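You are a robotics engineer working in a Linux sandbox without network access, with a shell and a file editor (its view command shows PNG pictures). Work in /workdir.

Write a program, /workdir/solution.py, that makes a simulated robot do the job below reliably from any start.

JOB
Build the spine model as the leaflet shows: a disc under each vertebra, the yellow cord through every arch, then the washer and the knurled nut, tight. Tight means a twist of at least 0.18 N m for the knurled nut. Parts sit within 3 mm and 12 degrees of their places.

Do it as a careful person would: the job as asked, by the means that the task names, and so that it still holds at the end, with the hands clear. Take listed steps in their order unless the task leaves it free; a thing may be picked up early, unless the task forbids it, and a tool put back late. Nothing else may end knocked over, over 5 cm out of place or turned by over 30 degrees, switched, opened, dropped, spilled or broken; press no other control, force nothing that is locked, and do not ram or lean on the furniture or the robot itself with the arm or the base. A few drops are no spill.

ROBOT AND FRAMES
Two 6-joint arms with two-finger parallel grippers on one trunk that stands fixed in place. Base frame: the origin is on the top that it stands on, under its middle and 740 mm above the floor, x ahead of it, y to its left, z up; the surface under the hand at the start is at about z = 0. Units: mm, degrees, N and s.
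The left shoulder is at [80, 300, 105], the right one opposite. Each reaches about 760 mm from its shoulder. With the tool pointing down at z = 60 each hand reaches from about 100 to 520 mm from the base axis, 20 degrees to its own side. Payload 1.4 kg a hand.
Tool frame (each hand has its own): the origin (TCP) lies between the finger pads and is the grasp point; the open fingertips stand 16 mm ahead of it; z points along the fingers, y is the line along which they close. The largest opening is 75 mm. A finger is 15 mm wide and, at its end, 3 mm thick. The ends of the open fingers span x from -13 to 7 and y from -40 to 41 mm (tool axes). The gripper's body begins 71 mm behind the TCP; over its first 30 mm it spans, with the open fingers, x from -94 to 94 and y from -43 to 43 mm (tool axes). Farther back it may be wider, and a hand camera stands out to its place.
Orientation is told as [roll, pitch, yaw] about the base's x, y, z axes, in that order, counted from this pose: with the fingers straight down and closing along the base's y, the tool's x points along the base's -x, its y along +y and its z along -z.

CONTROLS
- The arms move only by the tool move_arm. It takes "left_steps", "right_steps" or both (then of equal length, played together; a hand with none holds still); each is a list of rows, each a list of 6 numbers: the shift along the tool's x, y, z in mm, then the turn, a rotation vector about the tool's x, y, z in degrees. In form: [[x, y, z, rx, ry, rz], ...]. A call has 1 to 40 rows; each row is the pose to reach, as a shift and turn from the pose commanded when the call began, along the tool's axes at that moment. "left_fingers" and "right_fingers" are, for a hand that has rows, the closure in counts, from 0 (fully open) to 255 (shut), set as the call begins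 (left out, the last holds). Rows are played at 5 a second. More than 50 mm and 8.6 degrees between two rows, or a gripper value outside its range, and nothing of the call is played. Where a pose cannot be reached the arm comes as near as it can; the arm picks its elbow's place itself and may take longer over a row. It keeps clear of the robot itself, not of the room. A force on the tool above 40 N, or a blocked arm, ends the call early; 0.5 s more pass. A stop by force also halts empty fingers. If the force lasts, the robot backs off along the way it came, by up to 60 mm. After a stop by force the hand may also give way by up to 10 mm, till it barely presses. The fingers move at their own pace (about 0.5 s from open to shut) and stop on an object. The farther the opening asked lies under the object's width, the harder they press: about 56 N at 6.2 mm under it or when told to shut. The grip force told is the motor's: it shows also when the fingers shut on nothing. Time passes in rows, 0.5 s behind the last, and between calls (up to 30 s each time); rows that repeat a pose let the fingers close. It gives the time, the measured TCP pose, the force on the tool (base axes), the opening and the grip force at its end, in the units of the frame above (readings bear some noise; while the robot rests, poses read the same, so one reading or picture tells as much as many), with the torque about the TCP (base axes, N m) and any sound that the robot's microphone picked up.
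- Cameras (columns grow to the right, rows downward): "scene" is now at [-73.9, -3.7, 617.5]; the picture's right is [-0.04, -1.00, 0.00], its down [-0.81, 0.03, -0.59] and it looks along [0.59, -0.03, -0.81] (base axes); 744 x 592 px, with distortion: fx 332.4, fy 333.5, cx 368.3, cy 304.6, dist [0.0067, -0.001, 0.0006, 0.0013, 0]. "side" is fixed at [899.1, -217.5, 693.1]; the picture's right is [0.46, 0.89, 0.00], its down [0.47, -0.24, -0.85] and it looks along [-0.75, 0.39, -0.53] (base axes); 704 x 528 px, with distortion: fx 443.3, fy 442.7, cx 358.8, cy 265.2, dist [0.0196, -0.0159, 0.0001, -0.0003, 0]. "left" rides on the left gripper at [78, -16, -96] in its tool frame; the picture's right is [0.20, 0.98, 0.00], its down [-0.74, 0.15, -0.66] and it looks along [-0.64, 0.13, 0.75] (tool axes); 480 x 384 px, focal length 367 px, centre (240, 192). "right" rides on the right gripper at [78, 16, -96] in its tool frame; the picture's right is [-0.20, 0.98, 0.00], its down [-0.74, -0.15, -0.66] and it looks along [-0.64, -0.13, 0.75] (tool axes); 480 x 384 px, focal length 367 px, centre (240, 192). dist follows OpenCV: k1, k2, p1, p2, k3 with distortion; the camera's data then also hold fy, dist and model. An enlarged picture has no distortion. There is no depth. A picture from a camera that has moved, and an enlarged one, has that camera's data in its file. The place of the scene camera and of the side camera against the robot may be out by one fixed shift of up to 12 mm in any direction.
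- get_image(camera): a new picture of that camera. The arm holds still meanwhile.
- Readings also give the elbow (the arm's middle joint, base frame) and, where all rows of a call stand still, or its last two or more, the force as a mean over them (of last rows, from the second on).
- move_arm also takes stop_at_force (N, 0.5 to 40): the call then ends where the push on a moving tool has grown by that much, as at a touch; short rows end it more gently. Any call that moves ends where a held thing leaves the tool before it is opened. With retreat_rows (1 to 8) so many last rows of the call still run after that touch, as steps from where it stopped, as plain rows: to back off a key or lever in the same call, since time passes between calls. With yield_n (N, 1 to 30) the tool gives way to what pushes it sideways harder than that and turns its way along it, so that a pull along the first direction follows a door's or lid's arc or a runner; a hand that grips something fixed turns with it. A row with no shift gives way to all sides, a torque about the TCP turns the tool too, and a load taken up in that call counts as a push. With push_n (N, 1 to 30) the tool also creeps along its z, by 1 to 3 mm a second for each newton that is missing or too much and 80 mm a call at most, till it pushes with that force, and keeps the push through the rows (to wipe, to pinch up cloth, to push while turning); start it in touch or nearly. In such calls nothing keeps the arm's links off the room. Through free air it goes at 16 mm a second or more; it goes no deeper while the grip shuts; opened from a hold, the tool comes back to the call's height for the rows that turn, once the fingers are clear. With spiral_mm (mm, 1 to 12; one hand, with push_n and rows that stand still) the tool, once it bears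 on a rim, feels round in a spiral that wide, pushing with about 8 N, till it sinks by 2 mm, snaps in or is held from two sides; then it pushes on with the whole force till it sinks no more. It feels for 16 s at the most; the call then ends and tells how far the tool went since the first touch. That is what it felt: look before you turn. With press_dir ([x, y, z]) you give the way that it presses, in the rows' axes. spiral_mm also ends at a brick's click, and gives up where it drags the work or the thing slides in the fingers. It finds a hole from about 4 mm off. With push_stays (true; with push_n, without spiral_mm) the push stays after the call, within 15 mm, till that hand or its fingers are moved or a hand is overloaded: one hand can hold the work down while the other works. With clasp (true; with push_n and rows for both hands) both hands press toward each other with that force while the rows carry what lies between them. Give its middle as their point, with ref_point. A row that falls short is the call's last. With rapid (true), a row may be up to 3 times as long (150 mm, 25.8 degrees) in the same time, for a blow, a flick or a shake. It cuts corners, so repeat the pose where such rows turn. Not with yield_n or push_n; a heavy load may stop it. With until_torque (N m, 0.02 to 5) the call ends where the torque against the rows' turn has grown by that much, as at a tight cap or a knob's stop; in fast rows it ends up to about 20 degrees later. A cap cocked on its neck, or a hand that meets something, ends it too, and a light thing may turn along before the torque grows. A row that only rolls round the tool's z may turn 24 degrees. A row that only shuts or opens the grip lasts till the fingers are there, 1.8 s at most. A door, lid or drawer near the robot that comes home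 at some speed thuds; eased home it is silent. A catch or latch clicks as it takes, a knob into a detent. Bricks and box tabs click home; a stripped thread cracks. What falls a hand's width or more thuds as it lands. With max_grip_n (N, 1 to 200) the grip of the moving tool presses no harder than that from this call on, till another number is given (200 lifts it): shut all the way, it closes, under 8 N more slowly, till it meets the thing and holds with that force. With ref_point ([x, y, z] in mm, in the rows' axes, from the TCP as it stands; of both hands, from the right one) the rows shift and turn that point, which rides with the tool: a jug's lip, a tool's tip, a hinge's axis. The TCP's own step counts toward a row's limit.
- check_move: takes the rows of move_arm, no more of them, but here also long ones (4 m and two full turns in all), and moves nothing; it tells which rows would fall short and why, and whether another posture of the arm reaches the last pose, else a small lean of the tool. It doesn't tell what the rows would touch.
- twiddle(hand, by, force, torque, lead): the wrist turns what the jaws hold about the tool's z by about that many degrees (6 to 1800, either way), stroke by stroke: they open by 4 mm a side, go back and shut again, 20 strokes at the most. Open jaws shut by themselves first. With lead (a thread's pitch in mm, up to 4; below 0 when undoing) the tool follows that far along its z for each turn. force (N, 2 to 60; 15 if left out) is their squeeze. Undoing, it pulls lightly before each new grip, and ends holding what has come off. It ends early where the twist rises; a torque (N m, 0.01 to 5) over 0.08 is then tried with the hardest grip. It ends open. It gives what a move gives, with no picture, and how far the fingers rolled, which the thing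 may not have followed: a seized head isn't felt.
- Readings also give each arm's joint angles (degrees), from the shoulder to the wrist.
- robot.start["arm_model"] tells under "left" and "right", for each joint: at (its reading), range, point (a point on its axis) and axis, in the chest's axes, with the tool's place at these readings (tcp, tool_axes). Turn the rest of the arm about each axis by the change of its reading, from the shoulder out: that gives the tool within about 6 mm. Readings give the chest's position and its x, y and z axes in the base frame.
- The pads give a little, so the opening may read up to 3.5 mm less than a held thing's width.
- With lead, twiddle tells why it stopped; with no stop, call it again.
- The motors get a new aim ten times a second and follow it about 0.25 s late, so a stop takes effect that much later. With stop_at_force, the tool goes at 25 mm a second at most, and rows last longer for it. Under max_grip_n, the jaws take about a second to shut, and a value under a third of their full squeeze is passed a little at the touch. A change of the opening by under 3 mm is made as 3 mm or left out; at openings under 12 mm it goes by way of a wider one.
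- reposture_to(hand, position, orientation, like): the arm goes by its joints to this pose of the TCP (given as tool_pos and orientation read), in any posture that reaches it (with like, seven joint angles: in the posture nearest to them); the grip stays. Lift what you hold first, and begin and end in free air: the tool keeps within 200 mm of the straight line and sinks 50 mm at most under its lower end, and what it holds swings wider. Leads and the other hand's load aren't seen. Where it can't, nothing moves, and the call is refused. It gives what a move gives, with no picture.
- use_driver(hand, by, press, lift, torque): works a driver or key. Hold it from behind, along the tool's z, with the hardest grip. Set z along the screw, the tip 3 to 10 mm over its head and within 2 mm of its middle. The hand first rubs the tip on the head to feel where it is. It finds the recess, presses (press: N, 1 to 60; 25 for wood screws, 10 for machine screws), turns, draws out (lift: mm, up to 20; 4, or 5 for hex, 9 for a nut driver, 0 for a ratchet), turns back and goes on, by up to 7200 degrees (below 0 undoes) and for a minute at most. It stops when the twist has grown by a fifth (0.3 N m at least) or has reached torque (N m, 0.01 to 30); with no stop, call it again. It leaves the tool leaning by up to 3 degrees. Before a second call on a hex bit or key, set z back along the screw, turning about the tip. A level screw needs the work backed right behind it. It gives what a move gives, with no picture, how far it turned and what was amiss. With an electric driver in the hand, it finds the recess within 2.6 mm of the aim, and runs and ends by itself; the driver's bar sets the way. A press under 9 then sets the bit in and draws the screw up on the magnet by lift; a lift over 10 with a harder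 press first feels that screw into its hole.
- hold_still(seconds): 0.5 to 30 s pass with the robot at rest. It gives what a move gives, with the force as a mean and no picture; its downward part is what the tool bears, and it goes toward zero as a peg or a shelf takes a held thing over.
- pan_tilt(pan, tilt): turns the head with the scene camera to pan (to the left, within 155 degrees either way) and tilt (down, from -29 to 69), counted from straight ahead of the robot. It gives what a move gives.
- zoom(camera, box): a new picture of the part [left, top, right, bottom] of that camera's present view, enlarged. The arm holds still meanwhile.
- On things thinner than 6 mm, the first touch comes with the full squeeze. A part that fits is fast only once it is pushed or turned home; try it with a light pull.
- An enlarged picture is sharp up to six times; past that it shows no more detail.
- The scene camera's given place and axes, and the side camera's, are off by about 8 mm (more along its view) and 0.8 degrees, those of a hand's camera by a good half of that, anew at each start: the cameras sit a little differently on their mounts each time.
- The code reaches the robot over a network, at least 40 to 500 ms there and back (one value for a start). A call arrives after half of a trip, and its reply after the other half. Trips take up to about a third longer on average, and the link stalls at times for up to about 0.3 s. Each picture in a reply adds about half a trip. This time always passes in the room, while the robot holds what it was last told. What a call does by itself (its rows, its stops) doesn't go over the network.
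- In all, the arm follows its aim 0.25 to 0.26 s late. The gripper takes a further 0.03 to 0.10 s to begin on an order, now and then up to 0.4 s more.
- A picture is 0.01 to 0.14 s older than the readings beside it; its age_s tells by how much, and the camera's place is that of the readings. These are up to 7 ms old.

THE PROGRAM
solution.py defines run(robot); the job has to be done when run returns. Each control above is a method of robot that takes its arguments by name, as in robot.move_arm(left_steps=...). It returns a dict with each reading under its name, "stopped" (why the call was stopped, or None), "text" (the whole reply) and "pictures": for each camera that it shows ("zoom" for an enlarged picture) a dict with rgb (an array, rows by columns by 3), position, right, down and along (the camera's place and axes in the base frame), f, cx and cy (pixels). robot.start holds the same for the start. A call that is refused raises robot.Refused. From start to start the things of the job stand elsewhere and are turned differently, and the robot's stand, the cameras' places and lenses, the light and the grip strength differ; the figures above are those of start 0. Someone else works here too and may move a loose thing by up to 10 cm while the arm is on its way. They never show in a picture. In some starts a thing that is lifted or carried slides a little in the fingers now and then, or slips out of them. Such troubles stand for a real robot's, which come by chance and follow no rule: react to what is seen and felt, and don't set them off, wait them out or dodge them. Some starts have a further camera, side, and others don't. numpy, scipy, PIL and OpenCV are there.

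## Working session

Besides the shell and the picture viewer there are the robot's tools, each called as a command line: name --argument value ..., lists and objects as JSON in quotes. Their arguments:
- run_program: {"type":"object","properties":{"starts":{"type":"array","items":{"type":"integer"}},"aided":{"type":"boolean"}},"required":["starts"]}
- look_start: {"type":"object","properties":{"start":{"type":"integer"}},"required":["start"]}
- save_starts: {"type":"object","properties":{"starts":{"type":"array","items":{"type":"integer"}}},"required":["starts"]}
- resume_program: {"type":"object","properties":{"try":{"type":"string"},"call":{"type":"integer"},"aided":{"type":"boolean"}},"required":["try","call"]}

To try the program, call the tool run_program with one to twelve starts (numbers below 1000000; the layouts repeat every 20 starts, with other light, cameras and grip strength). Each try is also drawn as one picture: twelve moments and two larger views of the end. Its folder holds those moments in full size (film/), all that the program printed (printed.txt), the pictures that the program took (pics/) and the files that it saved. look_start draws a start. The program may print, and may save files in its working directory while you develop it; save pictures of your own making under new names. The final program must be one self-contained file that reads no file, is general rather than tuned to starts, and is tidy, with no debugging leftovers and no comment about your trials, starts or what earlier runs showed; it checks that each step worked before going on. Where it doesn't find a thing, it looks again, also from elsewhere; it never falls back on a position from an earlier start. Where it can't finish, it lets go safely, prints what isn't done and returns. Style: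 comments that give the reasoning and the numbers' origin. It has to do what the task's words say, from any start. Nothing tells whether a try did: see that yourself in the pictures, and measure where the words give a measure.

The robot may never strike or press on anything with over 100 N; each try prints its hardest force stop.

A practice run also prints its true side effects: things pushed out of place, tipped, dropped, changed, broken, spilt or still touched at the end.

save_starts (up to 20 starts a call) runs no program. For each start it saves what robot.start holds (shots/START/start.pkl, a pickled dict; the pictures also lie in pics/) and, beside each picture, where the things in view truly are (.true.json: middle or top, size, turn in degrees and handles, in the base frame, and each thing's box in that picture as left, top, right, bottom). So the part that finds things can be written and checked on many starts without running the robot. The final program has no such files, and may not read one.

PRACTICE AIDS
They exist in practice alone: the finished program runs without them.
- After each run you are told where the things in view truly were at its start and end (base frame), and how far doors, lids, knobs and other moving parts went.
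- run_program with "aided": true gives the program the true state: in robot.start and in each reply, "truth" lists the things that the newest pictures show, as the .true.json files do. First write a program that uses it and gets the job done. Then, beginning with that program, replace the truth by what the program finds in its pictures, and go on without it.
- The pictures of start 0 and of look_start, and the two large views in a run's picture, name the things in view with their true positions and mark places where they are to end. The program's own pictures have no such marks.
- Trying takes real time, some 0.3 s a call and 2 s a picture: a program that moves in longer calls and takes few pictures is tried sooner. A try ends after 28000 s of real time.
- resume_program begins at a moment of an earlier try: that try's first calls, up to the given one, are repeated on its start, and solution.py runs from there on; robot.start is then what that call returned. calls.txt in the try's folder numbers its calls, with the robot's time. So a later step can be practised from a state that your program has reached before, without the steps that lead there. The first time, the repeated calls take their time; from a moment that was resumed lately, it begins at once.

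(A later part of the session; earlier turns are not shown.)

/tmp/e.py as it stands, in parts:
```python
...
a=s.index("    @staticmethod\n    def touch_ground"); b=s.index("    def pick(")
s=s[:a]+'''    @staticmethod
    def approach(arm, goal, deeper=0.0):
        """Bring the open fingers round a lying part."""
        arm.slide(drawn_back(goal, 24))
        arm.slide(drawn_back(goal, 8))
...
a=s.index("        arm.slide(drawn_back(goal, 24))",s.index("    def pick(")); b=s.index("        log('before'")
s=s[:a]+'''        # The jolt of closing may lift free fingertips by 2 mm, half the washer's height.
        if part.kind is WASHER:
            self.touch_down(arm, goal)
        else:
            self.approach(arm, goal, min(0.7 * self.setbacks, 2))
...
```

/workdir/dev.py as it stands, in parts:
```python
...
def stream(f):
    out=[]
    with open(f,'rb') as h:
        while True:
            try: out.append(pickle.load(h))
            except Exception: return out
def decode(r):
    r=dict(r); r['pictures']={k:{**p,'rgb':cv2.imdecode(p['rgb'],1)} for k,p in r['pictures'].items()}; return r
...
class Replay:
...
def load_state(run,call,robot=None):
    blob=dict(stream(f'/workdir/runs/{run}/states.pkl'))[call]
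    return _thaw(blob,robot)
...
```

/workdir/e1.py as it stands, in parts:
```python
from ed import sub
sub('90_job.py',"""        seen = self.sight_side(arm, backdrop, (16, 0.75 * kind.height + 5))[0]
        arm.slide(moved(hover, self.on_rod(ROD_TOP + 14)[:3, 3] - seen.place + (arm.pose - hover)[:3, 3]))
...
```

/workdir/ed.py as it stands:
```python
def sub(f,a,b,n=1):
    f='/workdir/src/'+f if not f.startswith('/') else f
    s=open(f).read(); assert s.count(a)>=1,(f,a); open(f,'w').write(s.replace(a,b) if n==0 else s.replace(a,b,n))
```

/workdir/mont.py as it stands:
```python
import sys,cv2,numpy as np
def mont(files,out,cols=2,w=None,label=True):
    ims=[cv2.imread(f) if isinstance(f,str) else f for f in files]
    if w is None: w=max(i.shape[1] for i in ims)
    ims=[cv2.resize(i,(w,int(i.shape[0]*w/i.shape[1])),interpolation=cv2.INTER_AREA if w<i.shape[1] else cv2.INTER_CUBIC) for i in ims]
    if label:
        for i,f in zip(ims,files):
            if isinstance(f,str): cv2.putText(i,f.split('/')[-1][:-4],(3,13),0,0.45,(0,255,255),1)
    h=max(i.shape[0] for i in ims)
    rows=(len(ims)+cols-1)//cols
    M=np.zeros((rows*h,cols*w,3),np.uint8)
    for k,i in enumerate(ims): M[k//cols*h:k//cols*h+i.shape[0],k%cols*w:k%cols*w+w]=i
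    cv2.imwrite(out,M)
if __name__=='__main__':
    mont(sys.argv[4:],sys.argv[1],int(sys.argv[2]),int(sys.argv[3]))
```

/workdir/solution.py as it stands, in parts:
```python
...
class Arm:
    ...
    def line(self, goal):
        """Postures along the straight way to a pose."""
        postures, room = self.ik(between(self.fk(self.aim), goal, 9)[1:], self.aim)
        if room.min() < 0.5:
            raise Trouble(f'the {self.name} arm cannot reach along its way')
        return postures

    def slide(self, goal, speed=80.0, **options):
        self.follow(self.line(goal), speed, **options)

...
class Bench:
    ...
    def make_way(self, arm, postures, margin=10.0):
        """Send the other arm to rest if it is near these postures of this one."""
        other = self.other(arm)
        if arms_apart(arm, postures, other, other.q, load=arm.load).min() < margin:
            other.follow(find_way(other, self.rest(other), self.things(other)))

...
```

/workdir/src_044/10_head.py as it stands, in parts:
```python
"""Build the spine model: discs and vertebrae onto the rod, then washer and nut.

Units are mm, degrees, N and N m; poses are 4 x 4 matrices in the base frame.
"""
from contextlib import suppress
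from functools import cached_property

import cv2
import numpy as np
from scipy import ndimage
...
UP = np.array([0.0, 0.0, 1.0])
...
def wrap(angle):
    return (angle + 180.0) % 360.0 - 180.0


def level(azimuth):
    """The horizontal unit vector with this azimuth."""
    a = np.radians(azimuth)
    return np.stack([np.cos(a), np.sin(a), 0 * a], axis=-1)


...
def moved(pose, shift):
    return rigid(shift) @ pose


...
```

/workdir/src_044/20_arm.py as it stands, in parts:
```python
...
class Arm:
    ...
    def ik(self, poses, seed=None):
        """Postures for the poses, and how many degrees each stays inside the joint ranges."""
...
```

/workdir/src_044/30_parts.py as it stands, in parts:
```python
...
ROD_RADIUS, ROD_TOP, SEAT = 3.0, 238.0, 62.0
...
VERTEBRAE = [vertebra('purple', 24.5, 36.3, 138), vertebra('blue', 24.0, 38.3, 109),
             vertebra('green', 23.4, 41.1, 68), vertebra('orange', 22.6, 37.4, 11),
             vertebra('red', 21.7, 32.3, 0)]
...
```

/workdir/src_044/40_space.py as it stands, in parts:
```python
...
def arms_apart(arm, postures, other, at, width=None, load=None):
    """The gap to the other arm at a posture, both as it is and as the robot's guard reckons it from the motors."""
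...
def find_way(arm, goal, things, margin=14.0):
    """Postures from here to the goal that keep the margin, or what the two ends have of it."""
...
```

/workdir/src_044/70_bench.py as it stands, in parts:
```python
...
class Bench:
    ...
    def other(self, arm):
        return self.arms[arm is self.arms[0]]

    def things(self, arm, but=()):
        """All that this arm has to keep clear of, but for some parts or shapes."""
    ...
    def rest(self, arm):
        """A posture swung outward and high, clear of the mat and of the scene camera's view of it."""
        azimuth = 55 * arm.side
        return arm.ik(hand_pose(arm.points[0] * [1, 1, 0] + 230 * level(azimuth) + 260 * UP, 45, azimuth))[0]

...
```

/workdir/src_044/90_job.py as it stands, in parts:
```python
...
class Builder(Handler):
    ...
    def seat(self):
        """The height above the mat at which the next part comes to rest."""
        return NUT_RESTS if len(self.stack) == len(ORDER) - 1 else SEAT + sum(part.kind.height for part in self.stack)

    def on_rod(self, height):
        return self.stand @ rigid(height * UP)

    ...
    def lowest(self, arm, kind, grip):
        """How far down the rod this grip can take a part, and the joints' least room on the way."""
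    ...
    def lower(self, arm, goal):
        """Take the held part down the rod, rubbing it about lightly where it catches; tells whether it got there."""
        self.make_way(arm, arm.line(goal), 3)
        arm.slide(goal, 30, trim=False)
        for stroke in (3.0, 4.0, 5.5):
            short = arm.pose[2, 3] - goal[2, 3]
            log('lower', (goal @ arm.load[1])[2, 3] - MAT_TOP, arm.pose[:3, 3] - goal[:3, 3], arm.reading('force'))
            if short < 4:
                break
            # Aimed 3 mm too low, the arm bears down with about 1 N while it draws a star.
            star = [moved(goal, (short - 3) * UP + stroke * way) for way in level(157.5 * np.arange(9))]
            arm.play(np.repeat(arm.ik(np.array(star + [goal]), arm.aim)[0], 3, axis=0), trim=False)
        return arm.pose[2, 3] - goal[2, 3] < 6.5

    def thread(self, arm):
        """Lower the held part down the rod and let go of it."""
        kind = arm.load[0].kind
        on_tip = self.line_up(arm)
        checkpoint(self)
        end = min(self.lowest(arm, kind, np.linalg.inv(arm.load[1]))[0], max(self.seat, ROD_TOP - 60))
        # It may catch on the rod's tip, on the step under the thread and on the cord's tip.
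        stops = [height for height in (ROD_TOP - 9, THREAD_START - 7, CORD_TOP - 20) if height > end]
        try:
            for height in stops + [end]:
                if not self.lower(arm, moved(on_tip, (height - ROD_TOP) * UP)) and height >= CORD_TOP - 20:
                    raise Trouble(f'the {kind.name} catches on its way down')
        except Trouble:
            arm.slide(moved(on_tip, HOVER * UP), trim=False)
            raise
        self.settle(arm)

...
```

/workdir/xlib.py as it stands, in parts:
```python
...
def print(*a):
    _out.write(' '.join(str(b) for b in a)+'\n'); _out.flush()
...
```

```bash
cd /workdir && cat > t30.py <<'E'
from dev import *
import sys
for run in sorted(glob.glob('runs/045_start*')+glob.glob('runs/037_start*')):
    run=run.split('/')[1]
    lines=open(f'runs/{run}/out.txt').read().splitlines()
    lines=[l for l in lines if ' trim ' not in l]
    S=dict(stream(f'runs/{run}/states.pkl'))
    r=Replay(run)
    out=[]
    for i,l in enumerate(lines):
        if l.endswith('checkpoint') and 'beside' in lines[i-1]:
            n=int(l[1:].split()[0])
            job=load_state(run,n,r)
            r.start=decode([c for c in r.calls if 'refused' not in c[2]][n][2]); job.link.reply={**job.link.reply,**r.start}
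            arm=next(a for a in job.arms if a.load); o=job.other(arm)
            kind=arm.load[0].kind
            grip=np.linalg.inv(arm.load[1])
            end=min(job.lowest(arm,kind,grip)[0],max(job.seat,ROD_TOP-60))
            hs=np.linspace(ROD_TOP,end,20)
            q=arm.ik(np.array([job.on_rod(h)@grip for h in hs]),arm.aim)[0]
            g=arms_apart(arm,q,o,o.q,load=arm.load)
            if g.min()<25:
                try:
                    w=find_way(o,job.rest(o),job.things(o)); res='way %.0f'%arms_apart(o,w,arm,arm.q).min()
                except Trouble as t: res='NOWAY'
                tr=any('out of reach' in x for x in lines[i:i+9])
                out.append('%d:%.0f@%.0f top %.0f %s %s|'%(n,g.min(),hs[g.argmin()],g[0],res,'GUARD'*tr))
    print(run,*out)
E
python3 t30.py
```

```text
037_start100
037_start101
037_start102 170:20@184 top 38 way 49 | 300:21@183 top 39 way 48 |
037_start104 96:17@179 top 37 way 50 |
037_start107 192:23@174 top 42 way 45 | 247:17@193 top 30 way 38 |
037_start109 232:24@177 top 45 way 54 |
037_start110 307:16@179 top 33 way 39 |
037_start113 311:9@179 top 32 way 46 |
037_start114
037_start116 117:19@204 top 25 way 36 | 176:-9@168 top 26 way 40 |
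037_start117
037_start118
045_start120 186:18@181 top 37 way 46 | 315:23@183 top 41 way 47 | 374:25@194 top 38 way 40 |
045_start121 117:24@198 top 34 way 44 |
045_start122 165:24@181 top 43 way 51 | 381:14@238 top 14 way 14 |
045_start123 297:19@187 top 33 way 40 |
045_start125
045_start126 231:15@188 top 29 way 39 GUARD| 319:6@187 top 23 way 33 |
045_start128 121:9@200 top 18 way 24 GUARD|
045_start131 245:20@177 top 38 way 44 |
045_start132
045_start135
045_start138
045_start139 173:14@175 top 38 way 47 |
```

```bash
cd /workdir && cat src/50_vision.py | head -270
```

```text
# ------------------------------------------------------------------ seeing

def picture_pose(picture):
    pose = rigid(picture['position'])
    pose[:3, :3] = Rotation.from_matrix(np.c_[picture['right'], picture['down'], picture['along']]).as_matrix()
    return pose


class Camera:
    """The scene camera or, with an arm, a hand's camera."""

    def __init__(self, link, name, arm=None):
        self.link, self.name, self.arm = link, name, arm
        picture = link.robot.start['pictures'][name]
        self.size = np.array(picture['rgb'].shape[1::-1])
        self.f, self.middle = picture['f'], np.array([picture['cx'], picture['cy']])
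        self.given = self.carried(picture)
        self.mount = np.zeros(6)        # error of the given place, in the camera's own axes

    def carried(self, picture):
        """The picture's given pose against what carries the camera."""
        carrier = self.arm.fk(self.arm.read) if self.arm else np.eye(4)
        return np.linalg.inv(carrier) @ picture_pose(picture)

    @property
    def local(self):
        return self.given @ rigid(self.mount[:3], self.mount[3:])

    @property
    def pose(self):
        return self.arm.pose @ self.local if self.arm else self.local

    def look(self, point=None, half=None):
        """A whole picture, or one enlarged to show this many mm round a point."""
        if point is None:
            return View(self, self.link.call('get_image', camera=self.name)['pictures'][self.name])
        seen = apply(np.linalg.inv(self.pose), point)
        # Enlarging more than six times shows nothing new.
        share = np.clip(2 * half * self.f * np.linalg.norm(seen) / seen[2] ** 2 / self.size[1], 1 / 6, 1)
        low = np.clip(self.middle + self.f * seen[:2] / seen[2] - share * self.size / 2, 0, (1 - share) * self.size)
        box = [int(v) for v in (*low, *(low + share * self.size))]
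        return View(self, self.link.call('zoom', camera=self.name, box=box)['pictures']['zoom'])


class View:
    """A picture. Its pose is worked out anew each time, so it follows the calibration."""

    def __init__(self, camera, picture):
        self.camera, self.rgb, self.f = camera, np.asarray(picture['rgb'], np.uint8), picture['f']
        self.middle = np.array([picture['cx'], picture['cy']]) - 0.5    # given for pixel corners
        self.given = camera.carried(picture)
        self.angles = camera.arm.q - camera.arm.offset if camera.arm else None

    @property
    def local(self):
        return self.given @ rigid(self.camera.mount[:3], self.camera.mount[3:])

    @property
    def pose(self):
        arm = self.camera.arm
        return arm.fk(self.angles + arm.offset) @ self.local if arm else self.local

    @property
    def lens(self):
        """The projection of directions in the base frame."""
        return np.c_[self.f * np.eye(3, 2), [*self.middle, 1]] @ self.pose[:3, :3].T

    def pixels(self, points):
        seen = apply(np.linalg.inv(self.pose), points)
        return self.middle + self.f * seen[..., :2] / np.maximum(seen[..., 2:], 1)

    def border(self, points):
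        """How many pixels inside the picture the points lie."""
        at = self.pixels(points)
        return np.minimum(at, np.array(self.rgb.shape[1::-1]) - 1 - at).min(axis=-1)

    def colours(self, points):
        """The picture resampled at a grid of points."""
        at = self.pixels(points).astype(np.float32)
        stride = np.median(np.linalg.norm(np.diff(at, axis=1), axis=2))
        rgb = cv2.GaussianBlur(self.rgb, (0, 0), min(stride, 20) / 2.5) if stride > 1.3 else self.rgb
        return cv2.remap(rgb, at[..., 0], at[..., 1], cv2.INTER_CUBIC, borderMode=cv2.BORDER_REPLICATE)


class Stencil(View):
    """A view in which only that is light which an earlier one from the same place does not show."""

    def __init__(self, view, earlier):
        vars(self).update(vars(view))
        now, before = (cv2.GaussianBlur(np.float32(each.rgb), (0, 0), 1.0) + 1 for each in (view, earlier))

        def laid_over(creep):
            warp = (np.eye(3) + np.outer([*creep, 0], UP)) @ view.lens @ np.linalg.inv(earlier.lens)
            return cv2.warpPerspective(before, warp, now.shape[1::-1], borderMode=cv2.BORDER_REPLICATE)

        # A resting arm may creep by a few pixels unread, and the exposure differs from picture to picture.
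        window = cv2.createHanningWindow(now.shape[1::-1], cv2.CV_32F)
        creep = cv2.phaseCorrelate(np.log(laid_over((0, 0))[..., 1]), np.log(now[..., 1]), window)[0]
        then = laid_over(np.multiply(creep, np.hypot(*creep) < 12))
        ratios = (now / then).reshape(-1, 3)
        counts, edges = np.histogram(ratios[:, 1], 50, (0.7, 1.4))
        then *= np.median(ratios[np.abs(ratios[:, 1] - edges[np.argmax(counts)]) < 0.05], axis=0)
        # Grain makes a difference of up to 4 per cent, and more along sharp edges.
        change = np.abs(now - then) - 0.15 * (cv2.dilate(then, None) - cv2.erode(then, None))
        light = np.interp((change / (np.minimum(now, then) + 25)).max(axis=2), [0.04, 0.14], [100, 200])
        self.rgb = np.uint8(np.dstack([light] * 3))


def on_level(eye, through, z):
    """Where the ray from the eye through a point reaches height z."""
    return eye + (through - eye) * (z - eye[2]) / (through[2] - eye[2])


class Patch:
    """An upright cut-out of a view round a point, measured in mm at that point's distance.

    Outlines are matched against the direction of its edges, whose strength is capped,
    so neither the light nor the background's contrast matters much.
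    """

    def __init__(self, view, centre, half, scale, tone, screens=None, smear=0.0):
        self.view, self.centre, self.scale = view, np.asarray(centre, float), scale
        self.eye = view.pose[:3, 3]
        self.depth = np.linalg.norm(self.centre - self.eye)
        along = unit(self.centre - self.eye)
        right = unit(np.cross(along, UP))
        self.axes = np.array([right, np.cross(along, right), along])
        self.half = int(half * scale)
        ticks = np.arange(-self.half, self.half + 1) / scale
        self.points = self.point(np.stack(np.meshgrid(ticks, ticks), axis=-1))
        self.rgb = cv2.blur(view.colours(self.points), (1, 2 * int(smear * scale) + 1))
        self.shown = (view.border(self.points) > 2).astype(np.uint8)
        if screens is not None:
            spots, radii, depths = self.circles(screens[0], screens[1] + 1.5)
            hides = (depths > 10) & (depths < self.depth + 10) & (np.abs(spots).max(axis=1) < half + radii)
            for spot, radius in zip(spots[hides] * scale + self.half, radii[hides] * scale):
                cv2.circle(self.shown, (int(spot[0]), int(spot[1])), int(radius), 0, -1)
        smooth = cv2.GaussianBlur(np.log(self.rgb.astype(np.float32) + 12), (0, 0), 1.0)
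        gx, gy = (cv2.Scharr(smooth, -1, k, 1 - k) / 32 for k in (1, 0))
        strength = np.sqrt((gx * gx + gy * gy).mean(axis=2)) + 1e-6
        grain = max(0.008, 3 * np.percentile(strength, 25))
        # Two layers hold an edge's direction without its sign, two the rise of the thing's own tone.
        plain = np.dstack([(gx * gx - gy * gy).mean(axis=2), 2 * (gx * gy).mean(axis=2)])
        rise = np.dstack([gx @ tone, gy @ tone])
        self.toned = np.any(tone)
        self.field = np.dstack([plain / (strength * (strength + grain))[..., None],
                                rise / (np.linalg.norm(rise, axis=2, keepdims=True) + 2 * grain)])
        self.field = (self.field * self.shown[..., None]).astype(np.float32)

    def point(self, shift):
        return self.centre + shift @ self.axes[:2]

    def flat(self, points):
        seen = (points - self.eye) @ self.axes.T
        return seen[..., :2] * self.depth / np.maximum(seen[..., 2:], 1)

    def circles(self, centres, radii):
        depth = (centres - self.eye) @ self.axes[2]
        return self.flat(centres), radii * self.depth / np.maximum(depth, 1), depth

    def at(self, image, spots):
        index = np.clip(np.round(spots * self.scale).astype(int) + self.half, 0, 2 * self.half)
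        return image[index[:, 1], index[:, 0]]

    def scores(self, outline, reach):
        """The outline's fit, 1 at best, for every shift up to reach (across, down) in mm.

        An outline has a row for each sample: x, y, outward normal, weight, and 1 if the
        thing's tone falls outward there.
        """
        half = self.half - np.round(np.broadcast_to(reach, 2) * self.scale).astype(int)
        spots = outline[:, :2] * self.scale + half
        keep = ((spots >= 0) & (spots < 2 * half)).all(axis=1)
        spots, (nx, ny, weight, edge) = spots[keep], outline[keep, 2:].T
        signed = 0.5 * edge * self.toned
        values = np.c_[(1 - signed) * (nx * nx - ny * ny), (1 - signed) * 2 * nx * ny, -signed * nx, -signed * ny]
        template = np.zeros((2 * half[1] + 1, 2 * half[0] + 1, 4), np.float32)
        for corner in ((0, 0), (0, 1), (1, 0), (1, 1)):
            cell = spots.astype(int) + corner
            share = (1 - np.abs(spots - cell)).prod(axis=1) * weight / outline[:, 4].sum()
            np.add.at(template, (cell[:, 1], cell[:, 0]), values * share[:, None])
        return cv2.matchTemplate(self.field, template, cv2.TM_CCORR)

    def match(self, outline, reach):
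        """The best fit and the shift that gives it."""
        scores = self.scores(outline, reach)
        row, column = np.unravel_index(np.argmax(scores), scores.shape)
        top = np.array([summit(scores[row], column), summit(scores[:, column], row)])
        return scores[row, column], (top - (np.array(scores.shape[::-1]) - 1) / 2) / self.scale

    def adjust(self, outline_of, doubts):
        """The values (mm or degrees, each about 0) that lay an outline finely on the edges near it."""
        outline = outline_of(np.zeros(len(doubts)))
        outline = outline[self.at(self.shown, outline[:, :2]) > 0]
        if len(outline) < 8:
            return np.zeros(len(doubts))
        spots, normals = outline[:, :2], outline[:, 2:4]
        rates = []
        for change in np.eye(len(doubts)):
            other = outline_of(change)[:, :4]
            other = other[cKDTree(other * [1, 1, 3, 3]).query(outline[:, :4] * [1, 1, 3, 3])[1]]
            rates.append(((other[:, :2] - spots) * unit(normals + other[:, 2:])).sum(axis=1))
        rates = np.clip(np.transpose(rates), -1.3, 1.3)
        ticks = np.arange(-25, 26) / 10
        at = ((spots[:, None] + ticks[:, None] * normals[:, None]) * self.scale + self.half).astype(np.float32)
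        across = cv2.remap(cv2.GaussianBlur(self.rgb.astype(np.float32), (0, 0), 0.7), at, None, cv2.INTER_CUBIC)
        steep = (np.gradient(across, 0.1 * self.scale, axis=1) ** 2).mean(axis=2) + 1e-3
        values = np.zeros(len(doubts))
        for window in np.geomspace(1.0, 0.9 / self.scale, 14):
            pull = steep * np.exp(-0.5 * ((ticks - (rates @ values)[:, None]) / window) ** 2) + 1e-12
            # An edge counts in full from about three grey levels a pixel, and is good to 0.3 mm.
            weight = outline[:, 4] * pull.max(axis=1) / (pull.max(axis=1) + 9) / 0.3 ** 2
            values = np.linalg.solve(rates.T * weight @ rates + np.diag(1 / np.square(doubts)),
                                     rates.T * weight @ (pull @ ticks / pull.sum(axis=1)))
        return values

    def locate(self, outline, reach):
        """The best fit of a rigid outline, and its finely adjusted shift."""
        score, shift = self.match(outline, reach)
        doubts = np.clip(np.broadcast_to(reach, 2), 1e-3, 1)
        return score, shift + self.adjust(lambda more: outline + np.r_[shift + more, 0, 0, 0, 0], doubts)

    def share_shown(self, outline, shift):
        return np.average(self.at(self.shown, outline[:, :2] + shift), weights=outline[:, 4])


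def summit(values, index):
    """The top of the parabola through a maximum and its neighbours."""
    if not 0 < index < len(values) - 1:
        return float(index)
    before, top, after = values[index - 1:index + 2]
    return index + 0.5 * (before - after) / min(before - 2 * top + after, -1e-9)


def samples(polygon, weight=1.0, edge=1.0):
    """Outline rows along a closed convex polygon, about one to the mm."""
    sides = np.roll(polygon, -1, axis=0) - polygon
    along = np.r_[0, np.cumsum(np.linalg.norm(sides, axis=1))]
    count = int(along[-1]) + 8
    at = (np.arange(count) + 0.5) * along[-1] / count
    k = np.searchsorted(along, at) - 1
    spots = polygon[k] + unit(sides[k]) * (at - along[k])[:, None]
    normals = unit(sides[k])[:, ::-1] * [1, -1]
    normals *= np.sign(((spots - polygon.mean(axis=0)) * normals).sum())
    return np.c_[spots, normals, np.full(count, weight * along[-1] / count), np.full(count, edge)]


CIRCLE = level(np.arange(0, 360, 7.5))


def silhouette(clouds):
    """The outline of the union of the convex hulls of some flat point clouds."""
    hulls = [cv2.convexHull(cloud.astype(np.float32))[:, 0].astype(float) for cloud in clouds]
    outline = np.vstack([samples(hull) for hull in hulls])
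    low = outline[:, :2].min(axis=0) - 2
    filled = np.zeros(((outline[:, :2].max(axis=0) + 2 - low) * 4).astype(int)[::-1], np.uint8)
    for hull in hulls:
        cv2.fillConvexPoly(filled, np.round((hull - low) * 4).astype(np.int32), 1)
    outside = np.round((outline[:, :2] + 0.5 * outline[:, 2:4] - low) * 4).astype(int)
    return outline[filled[outside[:, 1], outside[:, 0]] == 0]


def rod_clouds(patch, shape, pose):
    ends = [patch.circles(apply(pose, end.reshape(-1, 3)), shape.radii) for end in (shape.starts, shape.ends)]
    return list(np.hstack([spots[:, None] + radii[:, None, None] * CIRCLE[::2, :2] for spots, radii, _ in ends]))


def part_outline(patch, kind, pose):
```

```bash
cd /workdir && cat src/50_vision.py | tail -n +271; cat src/60_calibration.py
```

```text
    """A part's silhouette, the near rim of its top and the rim of its hole."""
    def ring(half_axes, z):
        return patch.flat(apply(pose, CIRCLE * [*half_axes, 0] + z * UP))

    clouds = [np.vstack([ring(kind.half_axes - inset, z) for inset, z in rings]) for rings in kind.pieces]
    outline = [silhouette(clouds + rod_clouds(patch, kind.shape, pose))]
    # The top's edges fade out as the view gets grazing.
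    plain = min(1, 5 * unit(patch.eye - pose[:3, 3] - kind.height * pose[:3, 2]) @ pose[:3, 2] - 0.15)
    if plain > 0 and not isinstance(patch.view, Stencil):
        weight = plain * (0.5 if kind.hue is None else 0.2)
        rim = samples(ring(kind.half_axes - kind.pieces[-1][-1][0], kind.height), weight, 0)
        hole = ring([kind.hole] * 2, kind.height)
        inward = unit(np.roll(hole, 1, axis=0) - np.roll(hole, -1, axis=0))[:, ::-1] * [-1, 1]
        outline += [rim[rim[:, 2:4] @ (patch.axes[:2] @ pose[:3, 2]) < 0],
                    np.c_[hole, inward, np.tile([1.3 * plain, kind is DISC], (len(hole), 1))]]
    return np.vstack(outline)


class Sighting:
    """A part's match in one view, sought up to reach mm from where it is expected."""

    def __init__(self, view, part, reach, scale, screens=None):
        self.kind, self.reach = part.kind, reach
        shape = part.kind.shape
        extent = np.linalg.norm(np.maximum(-shape.low, shape.high) * [1, 0, 1]) + 6
        # A disc is lighter than the mat, but not than what shows behind it once it is lifted.
        tone = part.kind.tone * (part.kind is not DISC or part.place[2] < 40)
        if isinstance(view, Stencil):
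            tone = -NUT.tone
        self.patch = Patch(view, part.top, extent + np.max(reach), scale, tone, screens)
        self.fit(part.pose)

    def fit(self, pose):
        """Match the part as it is turned in this pose."""
        part = Part(self.kind, pose).with_top(self.patch.centre)
        self.outline = part_outline(self.patch, self.kind, part.pose)
        score, self.shift = self.patch.match(self.outline, self.reach)
        self.shown = self.patch.share_shown(self.outline, self.shift)
        self.score = score / max(self.shown, 0.5)
        self.part = part.with_top(self.patch.point(self.shift))
        return score

    def sharpen(self, depth=5.0, axes=(), turn=4.0, across=1.0):
        """Fit finely; the distance, told by the apparent size, and the turns may change by about so much."""
        start = self.part

        def changed(values):
            pose = turned(start.pose, values[3:] @ np.reshape(axes, (-1, 3)), start.top)
            return moved(pose, values[:2] @ self.patch.axes[:2] + values[2] * unit(start.top - self.patch.eye))

        values = self.patch.adjust(lambda v: part_outline(self.patch, self.kind, changed(v)),
                                   [across, 1, depth] + [turn] * len(axes))
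        self.part = Part(self.kind, changed(values))
        self.shift = self.patch.flat(self.part.top)
        self.outline = part_outline(self.patch, self.kind, self.part.pose) - np.r_[self.shift, 0, 0, 0, 0]
        return self

    def at_height(self, z):
        """The part slid along the line of sight until its top is at height z."""
        return self.part.with_top(on_level(self.patch.eye, self.part.top, z))

    def colour(self, radius, percentile=50):
        """Hue, saturation and value on a circle round the hole; on a tall part below the top, which may glare."""
        spots = self.patch.flat(apply(self.part.pose, CIRCLE * radius + min(self.kind.height, 8) * UP))
        shown = self.patch.at(self.patch.shown, spots) > 0
        rgb = np.percentile(self.patch.at(self.patch.rgb, spots[shown] if shown.any() else spots), percentile, axis=0)
        return cv2.cvtColor(np.uint8([[rgb]]), cv2.COLOR_RGB2HSV)[0, 0].astype(float)

    def convinces(self, least=0.5):
        """Whether the outline fits and the colour is right."""
        hue, saturation, value = self.colour(9)
        if self.kind.hue is not None:
            nearest = min(VERTEBRAE, key=lambda kind: abs(wrap(2 * (kind.hue - hue))))
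            return self.score > least and saturation > 80 and nearest is self.kind
        dark = value < 0.52 * self.colour(self.kind.radius + 6, 80)[2]
        return self.score > least and (dark if self.kind is NUT else not dark and saturation < 80)


def orient(sightings, axes, steps):
    """Turn a part about these axes, by ever finer steps, while its sightings fit it better."""
    def total(pose):
        return np.mean([sighting.fit(pose) for sighting in sightings])

    best = sightings[0].part.pose
    score = total(best)
    for step in steps:
        for _ in range(4 * bool(axes)):
            poses = [rigid(turn=way * step * np.array(axis)) @ best for axis in axes for way in (-1, 1)]
            scores = [total(pose) for pose in poses]
            if max(scores) <= score:
                break
            best, score = poses[np.argmax(scores)], max(scores)
    return total(best)


def find_yaw(sighting):
    poses = [rigid(turn=yaw * UP) for yaw in range(0, 360, 12)]
    sighting.fit(max(poses, key=sighting.fit))


def find_attitude(sightings, may_lean):
    """Refine a lying part's turn; it counts as leaning only if that fits clearly better."""
    yaw = [UP] if sightings[0].kind in VERTEBRAE else []
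    first = sightings[0].part
    for sighting in sightings:
        sighting.fit(rigid(turn=first.yaw * UP))
    flat_score = orient(sightings, yaw, (6, 3, 1.5))
    best = sightings[0].part.pose
    if may_lean:
        leaning = [first.pose] + [rigid(turn=22 * axis) @ best for axis in level(np.arange(0, 360, 45))]
        sightings[0].fit(max(leaning, key=lambda pose: sum(sighting.fit(pose) for sighting in sightings)))
        score = orient(sightings, yaw + [(1, 0, 0), (0, 1, 0)], (8, 4, 2))
        if score > flat_score + 0.04 and sightings[0].part.slope > 9:
            best = sightings[0].part.pose
    for sighting in sightings:
        sighting.fit(best)


class Plan:
    """Several views joined into one that looks straight down."""

    pose = rigid((-1e3, 0, 1e6))

    def __init__(self, views):
        self.views = views

    def border(self, points):
        return np.max([view.border(points) for view in self.views], axis=0)

    def colours(self, points):
        best = np.argmax([view.border(points) for view in self.views], axis=0)
        return np.choose(best[..., None], [view.colours(points) for view in self.views])

    def view_of(self, point):
        return max(self.views, key=lambda view: view.border(point))


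def rounded(half_sides, corner):
    """The rim of a rectangle with round corners."""
    return CIRCLE * corner + np.sign(CIRCLE + 1e-6) * [half_sides[0] - corner, half_sides[1] - corner, 0]


def find_plate(plan, near, rim, tone, yaws, reach, scale):
    """Fit and pose of a level plate; what lies above or below the height of near shows shifted in the plan."""
    patch = Patch(plan, near, np.linalg.norm(rim.max(axis=0)) + reach + 4, scale, np.float32(tone))
    ray = near - plan.views[0].pose[:3, 3]
    rims = [apply(rigid(near, yaw * UP), rim) - rim[:, 2:] * ray / ray[2] for yaw in yaws]
    fits = [(*patch.match(silhouette([patch.flat(rim)]), reach), yaw) for rim, yaw in zip(rims, yaws)]
    score, shift, yaw = max(fits, key=lambda fit: fit[0])
    return score, rigid(patch.point(shift), yaw * UP)


def find_leaflet(view, near):
    """The leaflet's pose, from the black square of its last picture."""
    square = apply(near @ rigid(turn=(0, LEAFLET_LEAN - 90, 0)), rounded((35.5, 35.5), 11) + [48, -160, 0])
    patch = Patch(view, square.mean(axis=0), 160, 0.6, NUT.tone)
    score, shift = patch.match(silhouette([patch.flat(square)]), (110, 25))
    show('leaflet', patch, silhouette([patch.flat(square)]), shift, score)
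    return moved(near, (score > 0.4) * (on_level(patch.eye, patch.point(shift), patch.centre[2]) - patch.centre))


def find_equipment(plan, mat):
    """The pose of the equipment right of the mat, from the dark line along its foot."""
    across = np.arange(-MAT_HALF[1] - 90, -MAT_HALF[1] + 10)
    grid = np.dstack(np.meshgrid(np.arange(-120, 300, 2.0), across, 0.0, indexing='ij'))
    light = np.median(np.log(plan.colours(apply(mat, grid))[..., 0] + 12.0), axis=0)
    dip = (np.minimum(np.roll(light, 12), np.roll(light, -12)) - light)[12:-12]
    return mat @ rigid((0, across[12 + np.nonzero(dip >= dip.max() - abs(dip.max()) / 4)[0][-1]], 0))


def find_cord_tip(view, tip, reach, scale, screens=None):
    """Patch, fit and shift of the cord's last 25 mm; it tapers over the last 9."""
    patch = Patch(view, tip, reach + 28, scale, hue_tone(25), screens)
    rings = [(np.cos(a), 9 * np.sin(a) - 9) for a in np.linspace(0, np.pi / 2, 8)] + [(1, -60)]
    outline = silhouette([patch.flat(np.vstack([tip + r * CORD_RADIUS * CIRCLE + z * UP for r, z in rings]))])
    outline = outline[outline[:, 1] < 22]
    outline[outline[:, 1] < 5, 4] *= 2          # only the end tells the height
    score, shift = patch.locate(outline, reach)
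    show('cord', patch, outline, shift, score)
    return patch, score, shift


def candidates(plan, kind, mat, leaflet):
    """The likeliest places of a part's top, from its hole and its colour or rim."""
    patch = Patch(plan, apply(mat, [70, 30, kind.height]), 410, 1.0, kind.tone)
    outline = [samples(kind.hole * CIRCLE[:, :2], 3.0, kind is DISC) * [1, 1, -1, -1, 1, 1]]
    if kind.hue is None:
        outline.append(samples((kind.radius - 0.5) * CIRCLE[:, :2]))
    scores = patch.scores(np.vstack(outline), 385)
    if kind.hue is not None:
        hue, saturation, _ = cv2.split(cv2.cvtColor(patch.rgb, cv2.COLOR_RGB2HSV))
        alike = np.clip(1.5 - np.abs(wrap(2.0 * hue - 2 * kind.hue)) / 16, 0, 1) * (saturation > 90)
        scores = scores + cv2.blur(alike, (25, 25))[25:-25, 25:-25] - 0.7
    rows, columns = np.nonzero((scores == ndimage.maximum_filter(scores, 31)) & (scores > 0.12))
    places = patch.point(np.c_[columns, rows] - 385.0)[np.argsort(-scores[rows, columns])]
    # The leaflet shows look-alikes of every part; in the plan it fans out behind its foot.
    behind, beside, _ = apply(np.linalg.inv(leaflet), places).T
    return places[(behind < 3) | (np.abs(beside) > 210 + 0.25 * behind)]


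def inside_mat(mat, point):
    """How far inside the mat's edge a point lies."""
    return (MAT_HALF - np.abs(apply(np.linalg.inv(mat), point)[..., :2])).min(axis=-1)


def rod_patch(view, foot, low, high, reach, scale, screens=None):
    """Patch and outline of the rod between two heights; smearing it lengthwise smooths the thread."""
    half, heights = max((high - low) / 2 + 1, reach + 6), np.arange(low, high)
    patch = Patch(view, foot + (low + high) / 2 * UP, half, scale, WASHER.tone, screens, 1.0)
    spots, radii, _ = patch.circles(foot + np.outer(heights, UP),
                                    np.where(heights > THREAD_START, THREAD_RADIUS, ROD_RADIUS))
    return patch, np.array([[x + side * r, y, side, 0, 1, 0] for (x, y), r in zip(spots, radii) for side in (-1, 1)])


def locate_rod(patch, outline, reach):
    """Fit and shift of the rod in one patch; a strip of the cord behind it may be as wide, but is yellow."""
    fits = patch.scores(outline, (reach, 0))[0]
    columns = np.arange(len(fits)) - len(fits) // 2
    colourful = cv2.cvtColor(patch.rgb, cv2.COLOR_RGB2HSV)[:, patch.half + columns, 1].mean(axis=0) / 255
    rough = np.array([columns[np.argmax(fits - colourful / 2 - np.abs(columns) / patch.scale / 100)] / patch.scale, 0])
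    score, shift = patch.locate(outline + np.r_[rough, 0, 0, 0, 0], (0.6, 0))
    return score / max(patch.share_shown(outline, rough), 0.4), rough + shift


def find_rod(cuts, near, reach):
    """The place on which several patches of the rod agree; one alone is easily misled by the cord."""
    ticks = np.arange(-reach, reach, 0.2)
    shifts = np.array([(x, y, 0) for x in ticks for y in ticks])
    total = 0
    for patch, outline in cuts:
        fits = patch.scores(outline, (reach, 0))[0]
        total += np.interp(shifts @ patch.axes[0], (np.arange(len(fits)) - len(fits) // 2) / patch.scale, fits, 0, 0)
    return near + shifts[np.argmax(total)]


def find_fingertip(view, arm, side):
    """Patch, fit and shift of one fingertip of the hand that carries the camera."""
    inner = side * arm.width / 2
    patch = Patch(view, apply(arm.pose, [FINGER_EDGE, inner, 16]), 30, 3.0, NUT.tone)
    outline = silhouette([patch.flat(apply(arm.pose, FINGERTIP * [1, side, 1] + [FINGER_EDGE, inner, 16]))])
    outline = outline[np.linalg.norm(outline[:, :2], axis=1) < 14]
    score, shift = patch.locate(outline, 14)
    show('tip', patch, outline, shift, score)
    return patch, score, shift


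# ------------------------------------------------------------- calibration

class Landmark:
    """A point whose place the calibration may change by about doubt (x, y, z)."""

    def __init__(self, place, doubt):
        self.first, self.doubt, self.change = place, np.array(doubt, float), np.zeros(3)

    @property
    def place(self):
        return self.first + self.change


class Calibration:
    """Fits joint offsets, camera mounts and landmarks so that all lines of sight agree."""

    def __init__(self, cameras):
        self.cameras, self.sights, self.fingertips = cameras, [], []
        self.stray = np.inf             # by how many mrad a line of sight typically misses

    @staticmethod
    def across(patch, shift):
        """Two directions square to the line of sight, in the camera's axes."""
        ray = unit(patch.point(shift) - patch.eye)
        right = unit(np.cross(ray, UP))
        return np.array([right, np.cross(ray, right)]) @ patch.view.pose[:3, :3]

    def note(self, patch, shift, landmark, ways=2):
        """The patch's centre, which is fixed to the landmark, was seen shifted by this much."""
        self.sights.append((patch.view, self.across(patch, shift)[:ways], landmark, patch.centre - landmark.place))

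    def note_fingertip(self, patch, shift):
        spot = apply(np.linalg.inv(patch.view.camera.arm.pose), patch.centre)
        self.fingertips.append((patch.view, self.across(patch, shift), spot))

    def solve(self):
        # The doubts of joints and mounts are those of the robot's description.
        unknowns = [(camera.arm.offset, np.full(6, 2.5)) for camera in self.cameras if camera.arm]
        unknowns += [(camera.mount, np.array([5, 5, 7, 0.4, 0.4, 0.4]) * (1 if camera.arm else 2))
                     for camera in self.cameras]
        unknowns += [(mark.change, mark.doubt) for mark in dict.fromkeys(sight[2] for sight in self.sights)]
        views = list(dict.fromkeys(sight[0] for sight in self.sights))
        cuts = np.cumsum([len(doubt) for _, doubt in unknowns])[:-1]

        def misses(x):
            for (value, doubt), share in zip(unknowns, np.split(x, cuts)):
                value[:] = share * doubt
            poses = {view: view.pose for view in views}
            seen = [(across, poses[view], mark.place + extra) for view, across, mark, extra in self.sights]
            seen += [(across, view.local, spot) for view, across, spot in self.fingertips]
            # Play in the joints lets a line of sight stray by about 2 mrad; a false match counts little.
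            angles = np.concatenate([across @ unit((point - pose[:3, 3]) @ pose[:3, :3])
                                     for across, pose, point in seen]) / 0.002
            self.stray = np.median(np.abs(angles)) * 2
            return np.r_[angles / (1 + (angles / 3) ** 2) ** 0.3, x]

        start = np.concatenate([value / doubt for value, doubt in unknowns])
        misses(least_squares(misses, start, method='lm', ftol=1e-4, max_nfev=15 * len(start)).x)
```

```bash
cd /workdir && python3 - <<'E'
import json
d=json.load(open('shots/0/pics/'+sorted(f for f in __import__('os').listdir('shots/0/pics') if 'scene' in f and 'true' in f)[0]))
print(d.keys())
for t in d['things'][:4]: print(t)
E
ls runs | sed 's/_start.*//' | uniq -c | tr '\n' ' '; ls runs/045_start125/pics | tail -5; ls runs/036_*/pics | tail -4
```

```text
dict_keys(['time_s', 'things'])
{'name': 'spine stand', 'centre': [293.0, 81.0, 129.0], 'size': [130.0, 130.0, 238.0], 'yaw': -85.0, 'tilt': 0, 'foot_top_z': [10.0, 248.0], 'box': [289, 261, 354, 369]}
{'name': 'spinal disc', 'centre': [226.0, 195.0, 14.0], 'size': [41.0, 41.0, 8.0], 'yaw': -85.0, 'tilt': 0, 'foot_top_z': [10.0, 18.0], 'box': [250, 361, 272, 381]}
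{'name': 'purple vertebra', 'centre': [418.0, -161.0, 22.0], 'size': [83.0, 91.0, 23.0], 'yaw': 91.0, 'tilt': 0, 'foot_top_z': [10.0, 33.0], 'box': [411, 268, 446, 302]}
{'name': 'spinal disc', 'centre': [321.0, 309.0, 14.0], 'size': [41.0, 41.0, 8.0], 'yaw': -85.0, 'tilt': 0, 'foot_top_z': [10.0, 18.0], 'box': [204, 323, 224, 340]}
      1 002       1 003       1 004       1 005       1 006       2 007       1 008       1 009       8 010       1 011       1 012       1 013       1 014       1 015       1 016       1 017       1 018       1 019       1 020       1 021       1 022       1 023       1 024       1 025       1 026       1 027       1 028       1 029       1 030       1 031       2 032      10 033      12 034      12 035      12 036      12 037      12 038       7 039       6 040      10 041       8 042       6 043       7 044      12 045 664_zoom.png
666_zoom.json
666_zoom.png
668_zoom.json
668_zoom.png
640_zoom.json
640_zoom.png
642_zoom.json
642_zoom.png
```

```bash
cd /workdir && cat > t33.py <<'E'
from dev import *
T={120:((289,77,-92),[(302,75,-95),(302,76,-93),(302,76,-92),(302,76,-92),(303,76,-93)]),
121:((346,-21,-88),[(360,-21,-91),(360,-22,-93),(360,-20,-88),(361,-20,-89),(360,-20,-89)]),
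122:((315,14,-88),[(329,16,-87),(329,17,-83),(330,15,-87),(330,15,-87),(329,14,-88)]),
123:((294,6,-83),[(308,8,-82),(308,6,-87),(308,8,-82),(309,7,-84),(309,7,-84)]),
125:((279,3,-90),[(294,6,-85),(294,3,-91),(294,3,-91),(294,4,-90),(293,3,-90)]),
126:((346,2,-89),[(361,0,-93),(360,4,-84),(360,2,-90),(360,2,-89),(360,1,-91)]),
128:((348,7,-87),[(362,6,-90),(362,7,-88),(362,7,-88),(362,7,-87),(362,6,-89)]),
131:((284,-8,-87),[(298,-10,-93),(298,-7,-86),(298,-8,-86),(298,-8,-89),(298,-8,-87)]),
132:((332,39,-91),[(346,38,-92),(346,38,-92),(346,37,-94),(346,38,-94),(346,38,-94)]),
135:((323,-12,-96),[(337,-14,-98),(337,-15,-99),(337,-14,-97),(337,-14,-97),(337,-14,-97)]),
138:((360,63,-97),[(374,60,-101),(374,61,-98),(375,61,-98),(374,61,-97),(374,60,-98)]),
139:((316,-35,-87),[(330,-35,-90),(330,-35,-88),(330,-34,-87),(330,-35,-88),(330,-35,-88)])}
for s,(st,V) in T.items():
    L=open(f'runs/045_start{s}/out.txt').read().splitlines(); o=[]
    for k,v in zip(VERTEBRAE,V):
        l=[x for x in L if 'seated '+k.name in x][-1]
        lat=(np.array(v[:2])-st[:2])@level(st[2]+180)[:2]
        o.append('%+d(%+.1f %s) %+.1f |'%(v[2]-st[2],float(l.strip(']').split()[-1]),l.split()[5],lat))
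    print(s,*o)
for run in sorted(glob.glob('runs/03[3-6]_start*')):
    C=stream(run+'/replay.pkl'); last={}
    for c in C:
        for t in (c[2].get('truth') or []):
            if 'centre' in t: last[t['name']]=t
    if 'spine stand' not in last: continue
    st=last['spine stand']; o=[]
    for k in VERTEBRAE:
        v=last.get(k.name)
        if v and v['centre'][2]>80: o.append('%+d %+.1f |'%(wrap(v['yaw']-st['yaw']),(np.array(v['centre'])-st['centre'])@level(st['yaw']+180)))
    print(run,*o)
E
python3 t33.py
```

```text
120 -3(-4.1 0.45) -1.5 | -1(-0.1 0.68) -0.5 | +0(-0.3 0.64) -0.5 | +0(+2.0 0.58) -0.5 | -1(+0.7 0.61) -0.5 |
121 -3(-3.0 0.50) -0.5 | -5(-4.2 0.41) -1.5 | +0(+1.3 0.62) +0.5 | -1(+0.2 0.61) +0.5 | -1(-0.8 0.61) +0.5 |
122 +1(+0.5 0.66) +1.5 | +5(+3.8 0.46) +2.5 | +1(+1.1 0.64) +0.5 | +1(+1.0 0.62) +0.5 | +0(-0.3 0.67) -0.5 |
123 +1(+0.7 0.57) +0.3 | -4(-4.5 0.44) -1.7 | +1(+1.1 0.49) +0.3 | -1(-0.3 0.57) -0.8 | -1(-1.0 0.57) -0.8 |
125 +5(+4.2 0.39) +3.0 | -1(+0.3 0.61) +0.0 | -1(+0.0 0.58) +0.0 | +0(+1.9 0.60) +1.0 | +0(+0.7 0.62) +0.0 |
126 -4(-3.5 0.40) -2.3 | +5(+4.7 0.44) +1.8 | -1(-1.1 0.58) -0.2 | +0(+1.8 0.63) -0.2 | -2(-1.2 0.55) -1.2 |
128 -3(-1.8 0.54) -1.7 | -1(+1.3 0.60) -0.7 | -1(+0.5 0.63) -0.7 | +0(+1.3 0.59) -0.7 | -2(-0.5 0.57) -1.7 |
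131 -6(-1.8 0.39) -2.7 | +1(+0.9 0.63) +0.3 | +1(+1.6 0.56) -0.7 | -2(-1.9 0.56) -0.7 | +0(-0.6 0.58) -0.7 |
132 -1(-1.2 0.58) -0.8 | -1(+1.2 0.64) -0.8 | -3(-0.9 0.60) -1.8 | -3(-0.3 0.65) -0.8 | -3(-0.5 0.63) -0.8 |
135 -2(-1.4 0.57) -0.5 | -3(-1.9 0.67) -1.5 | -1(+0.7 0.63) -0.5 | -1(-0.1 0.65) -0.5 | -1(-0.4 0.59) -0.5 |
138 -4(-3.3 0.54) -1.3 | -1(-0.6 0.69) -0.3 | -1(+0.1 0.65) -0.2 | +0(+0.5 0.62) -0.3 | -1(+0.3 0.66) -1.3 |
139 -3(-2.3 0.51) -0.7 | -1(+0.3 0.67) -0.7 | +0(-0.2 0.61) +0.3 | -1(-0.1 0.66) -0.7 | -1(-0.4 0.62) -0.7 |
runs/036_start80 -6 -2.2 | +5 +2.8 | -2 -0.2 | -3 -1.2 | -3 -1.2 |
runs/036_start83 -2 -0.5 | +0 -0.5 | +0 -0.5 | +0 -0.5 | +1 +0.5 |
runs/036_start85 -3 -1.7 | -4 -2.8 | +1 +0.3 | +1 +0.2 | -3 -1.8 |
runs/036_start86 +4 +1.8 | -6 -2.3 | -2 -1.3 | -1 -0.3 | -1 -1.2 |
runs/036_start88 -5 -2.8 | +1 +0.2 | +2 +0.2 | -1 -0.8 | -3 -1.8 |
runs/036_start91 +3 +2.2 | -5 -2.7 | -1 -0.7 | -2 -1.8 | +0 -1.7 |
runs/036_start92 +3 +0.7 | +4 +1.7 | -3 -1.3 | +0 +0.7 | -2 -0.3 |
runs/036_start93 +1 +0.8 | +0 +0.8 | +0 -0.3 | -1 -0.2 |
runs/036_start94 -1 -0.8 | -5 -2.8 | -1 -0.8 | -2 -1.8 | -1 -0.8 |
runs/036_start95 -4 -2.7 | -1 +0.3 | -1 -0.8 | +0 -0.7 | -2 -1.8 |
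runs/036_start97 -2 -0.5 | -2 -0.5 | -4 -0.5 | -4 -0.5 | -6 -2.5 |
runs/036_start99 +3 +1.0 | +1 +1.0 | +0 -0.0 | +1 +0.0 | -2 -1.0 |
```

```bash
cd /workdir && grep -l Traceback runs/0[34]*/out.txt; for f in $(grep -l Traceback runs/0[34]*/out.txt); do grep -A30 Traceback $f | grep -E "Error|, in " | tail -4; done; grep -h TROUBLE runs/03[4-9]*/out.txt runs/04*/out.txt | sed 's/.*TROUBLE //' | sed -E 's/(purple|blue|green|orange|red) vertebra/vertebra/' | sort | uniq -c | sort -rn
```

```text
     71 the washer is not where it was
     32 the fingers did not close on the washer
     24 the vertebra is not where it was
     24 no hand can get at the disc
     23 missed
     14 the left arm cannot reach along its way
     12 the left arm finds no free way
     11 no hand can get at the washer
      9 the right arm stopped: right hand out of reach, approached as far as the arm can
      8 the left arm stopped: stopped in row 6 (left hand): the held thing left the tool; the commanded pose is now the measured one
      6 no nut is to be seen
      5 the nut is not where it was
      5 the left arm stopped: stopped in row 4 (left hand): the held thing left the tool; the commanded pose is now the measured one
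      5 the disc is not where it was
      4 the left arm stopped: left hand out of reach, approached as far as the arm can
      4 the fingers did not close on the nut
      4 no washer is to be seen
      3 the right arm finds no free way
      3 not within reach
      2 the left arm stopped: stopped in row 10 (left hand): the held thing left the tool; the commanded pose is now the measured one
      2 the fingers did not close on the disc
      1 the right arm stopped: stopped in row 6 (right hand): the held thing left the tool; the commanded pose is now the measured one
      1 the right arm cannot reach along its way
      1 the left arm stopped: stopped in row 5 (left hand): the held thing left the tool; the commanded pose is now the measured one
      1 the left arm stopped: stopped in row 15 (left hand): the held thing left the tool; the commanded pose is now the measured one
      1 the left arm stopped: stopped in row 11 (left hand): the held thing left the tool; the commanded pose is now the measured one
```

```bash
cd /workdir && cp -r src src_045 && python3 - <<'E'
from ed import sub
sub('90_job.py',"""        self.make_way(arm, arm.line(goal), 3)
        arm.slide(goal, 30, trim=False)""","""        arm.slide(goal, 30, trim=False)""")
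sub('90_job.py',"""        # It may catch on the rod's tip, on the step under the thread and on the cord's tip.
""","""        # The robot's guard goes by coarser shapes, and halts hands that are up to 15 mm apart.
        self.make_way(arm, arm.line(moved(on_tip, (end - ROD_TOP) * UP)), 20)
        # The part may catch on the rod's tip, on the step under the thread and on the cord's tip.
""")
sub('10_head.py','''"""Build the spine model: discs and vertebrae onto the rod, then washer and nut.

''','''"""Build the spine model: discs and vertebrae onto the rod, then washer and nut.

1. The scene camera finds mat, stand and parts by matching their outlines.
2. The hands' cameras look at the same things from many postures, which calibrates the soft arms.
3. Each part is looked at again, picked up, lined up with the rod as both hands' cameras see it,
   lowered, and then looked for on its seat. A vertebra's arch is turned to pass over the cord.
4. One hand holds the stand down while the other turns the nut until it feels tight.

''')
sub('50_vision.py','''    """The leaflet's pose, from the black square of its last picture."""''','''    """The leaflet's pose, from the black square of its last picture; unseen, it is taken to stand in the way."""''')
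E
python3 build.py final && awk 'length>120' solution.py | wc -l && grep -nE "log\(|show\(|checkpoint|truth|open\(|pickle" solution.py; python3 -m pyflakes solution.py 2>&1 | head; python3 -m pycodestyle --max-line-length=120 solution.py 2>&1 | head; sed -n 1,30p solution.py
```

```text
2187 lines
0
703:        creep = cv2.phaseCorrelate(np.log(laid_over((0, 0))[..., 1]), np.log(now[..., 1]), window)[0]
743:        smooth = cv2.GaussianBlur(np.log(self.rgb.astype(np.float32) + 12), (0, 0), 1.0)
1038:    light = np.median(np.log(plan.colours(apply(mat, grid))[..., 0] + 12.0), axis=0)
python3.13: No module named pyflakes
python3.13: No module named pycodestyle
"""Build the spine model: discs and vertebrae onto the rod, then washer and nut.

1. The scene camera finds mat, stand and parts by matching their outlines.
2. The hands' cameras look at the same things from many postures, which calibrates the soft arms.
3. Each part is looked at again, picked up, lined up with the rod as both hands' cameras see it,
   lowered, and then looked for on its seat. A vertebra's arch is turned to pass over the cord.
4. One hand holds the stand down while the other turns the nut until it feels tight.

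Units are mm, degrees, N and N m; poses are 4 x 4 matrices in the base frame.
"""
from contextlib import suppress
from functools import cached_property

import cv2
import numpy as np
from scipy import ndimage
from scipy.optimize import least_squares
from scipy.spatial import cKDTree
from scipy.spatial.distance import cdist
from scipy.spatial.transform import Rotation

UP = np.array([0.0, 0.0, 1.0])


class Trouble(Exception):
    """A step did not work out; the caller may look again and retry."""


# ---------------------------------------------------------------- geometry
```

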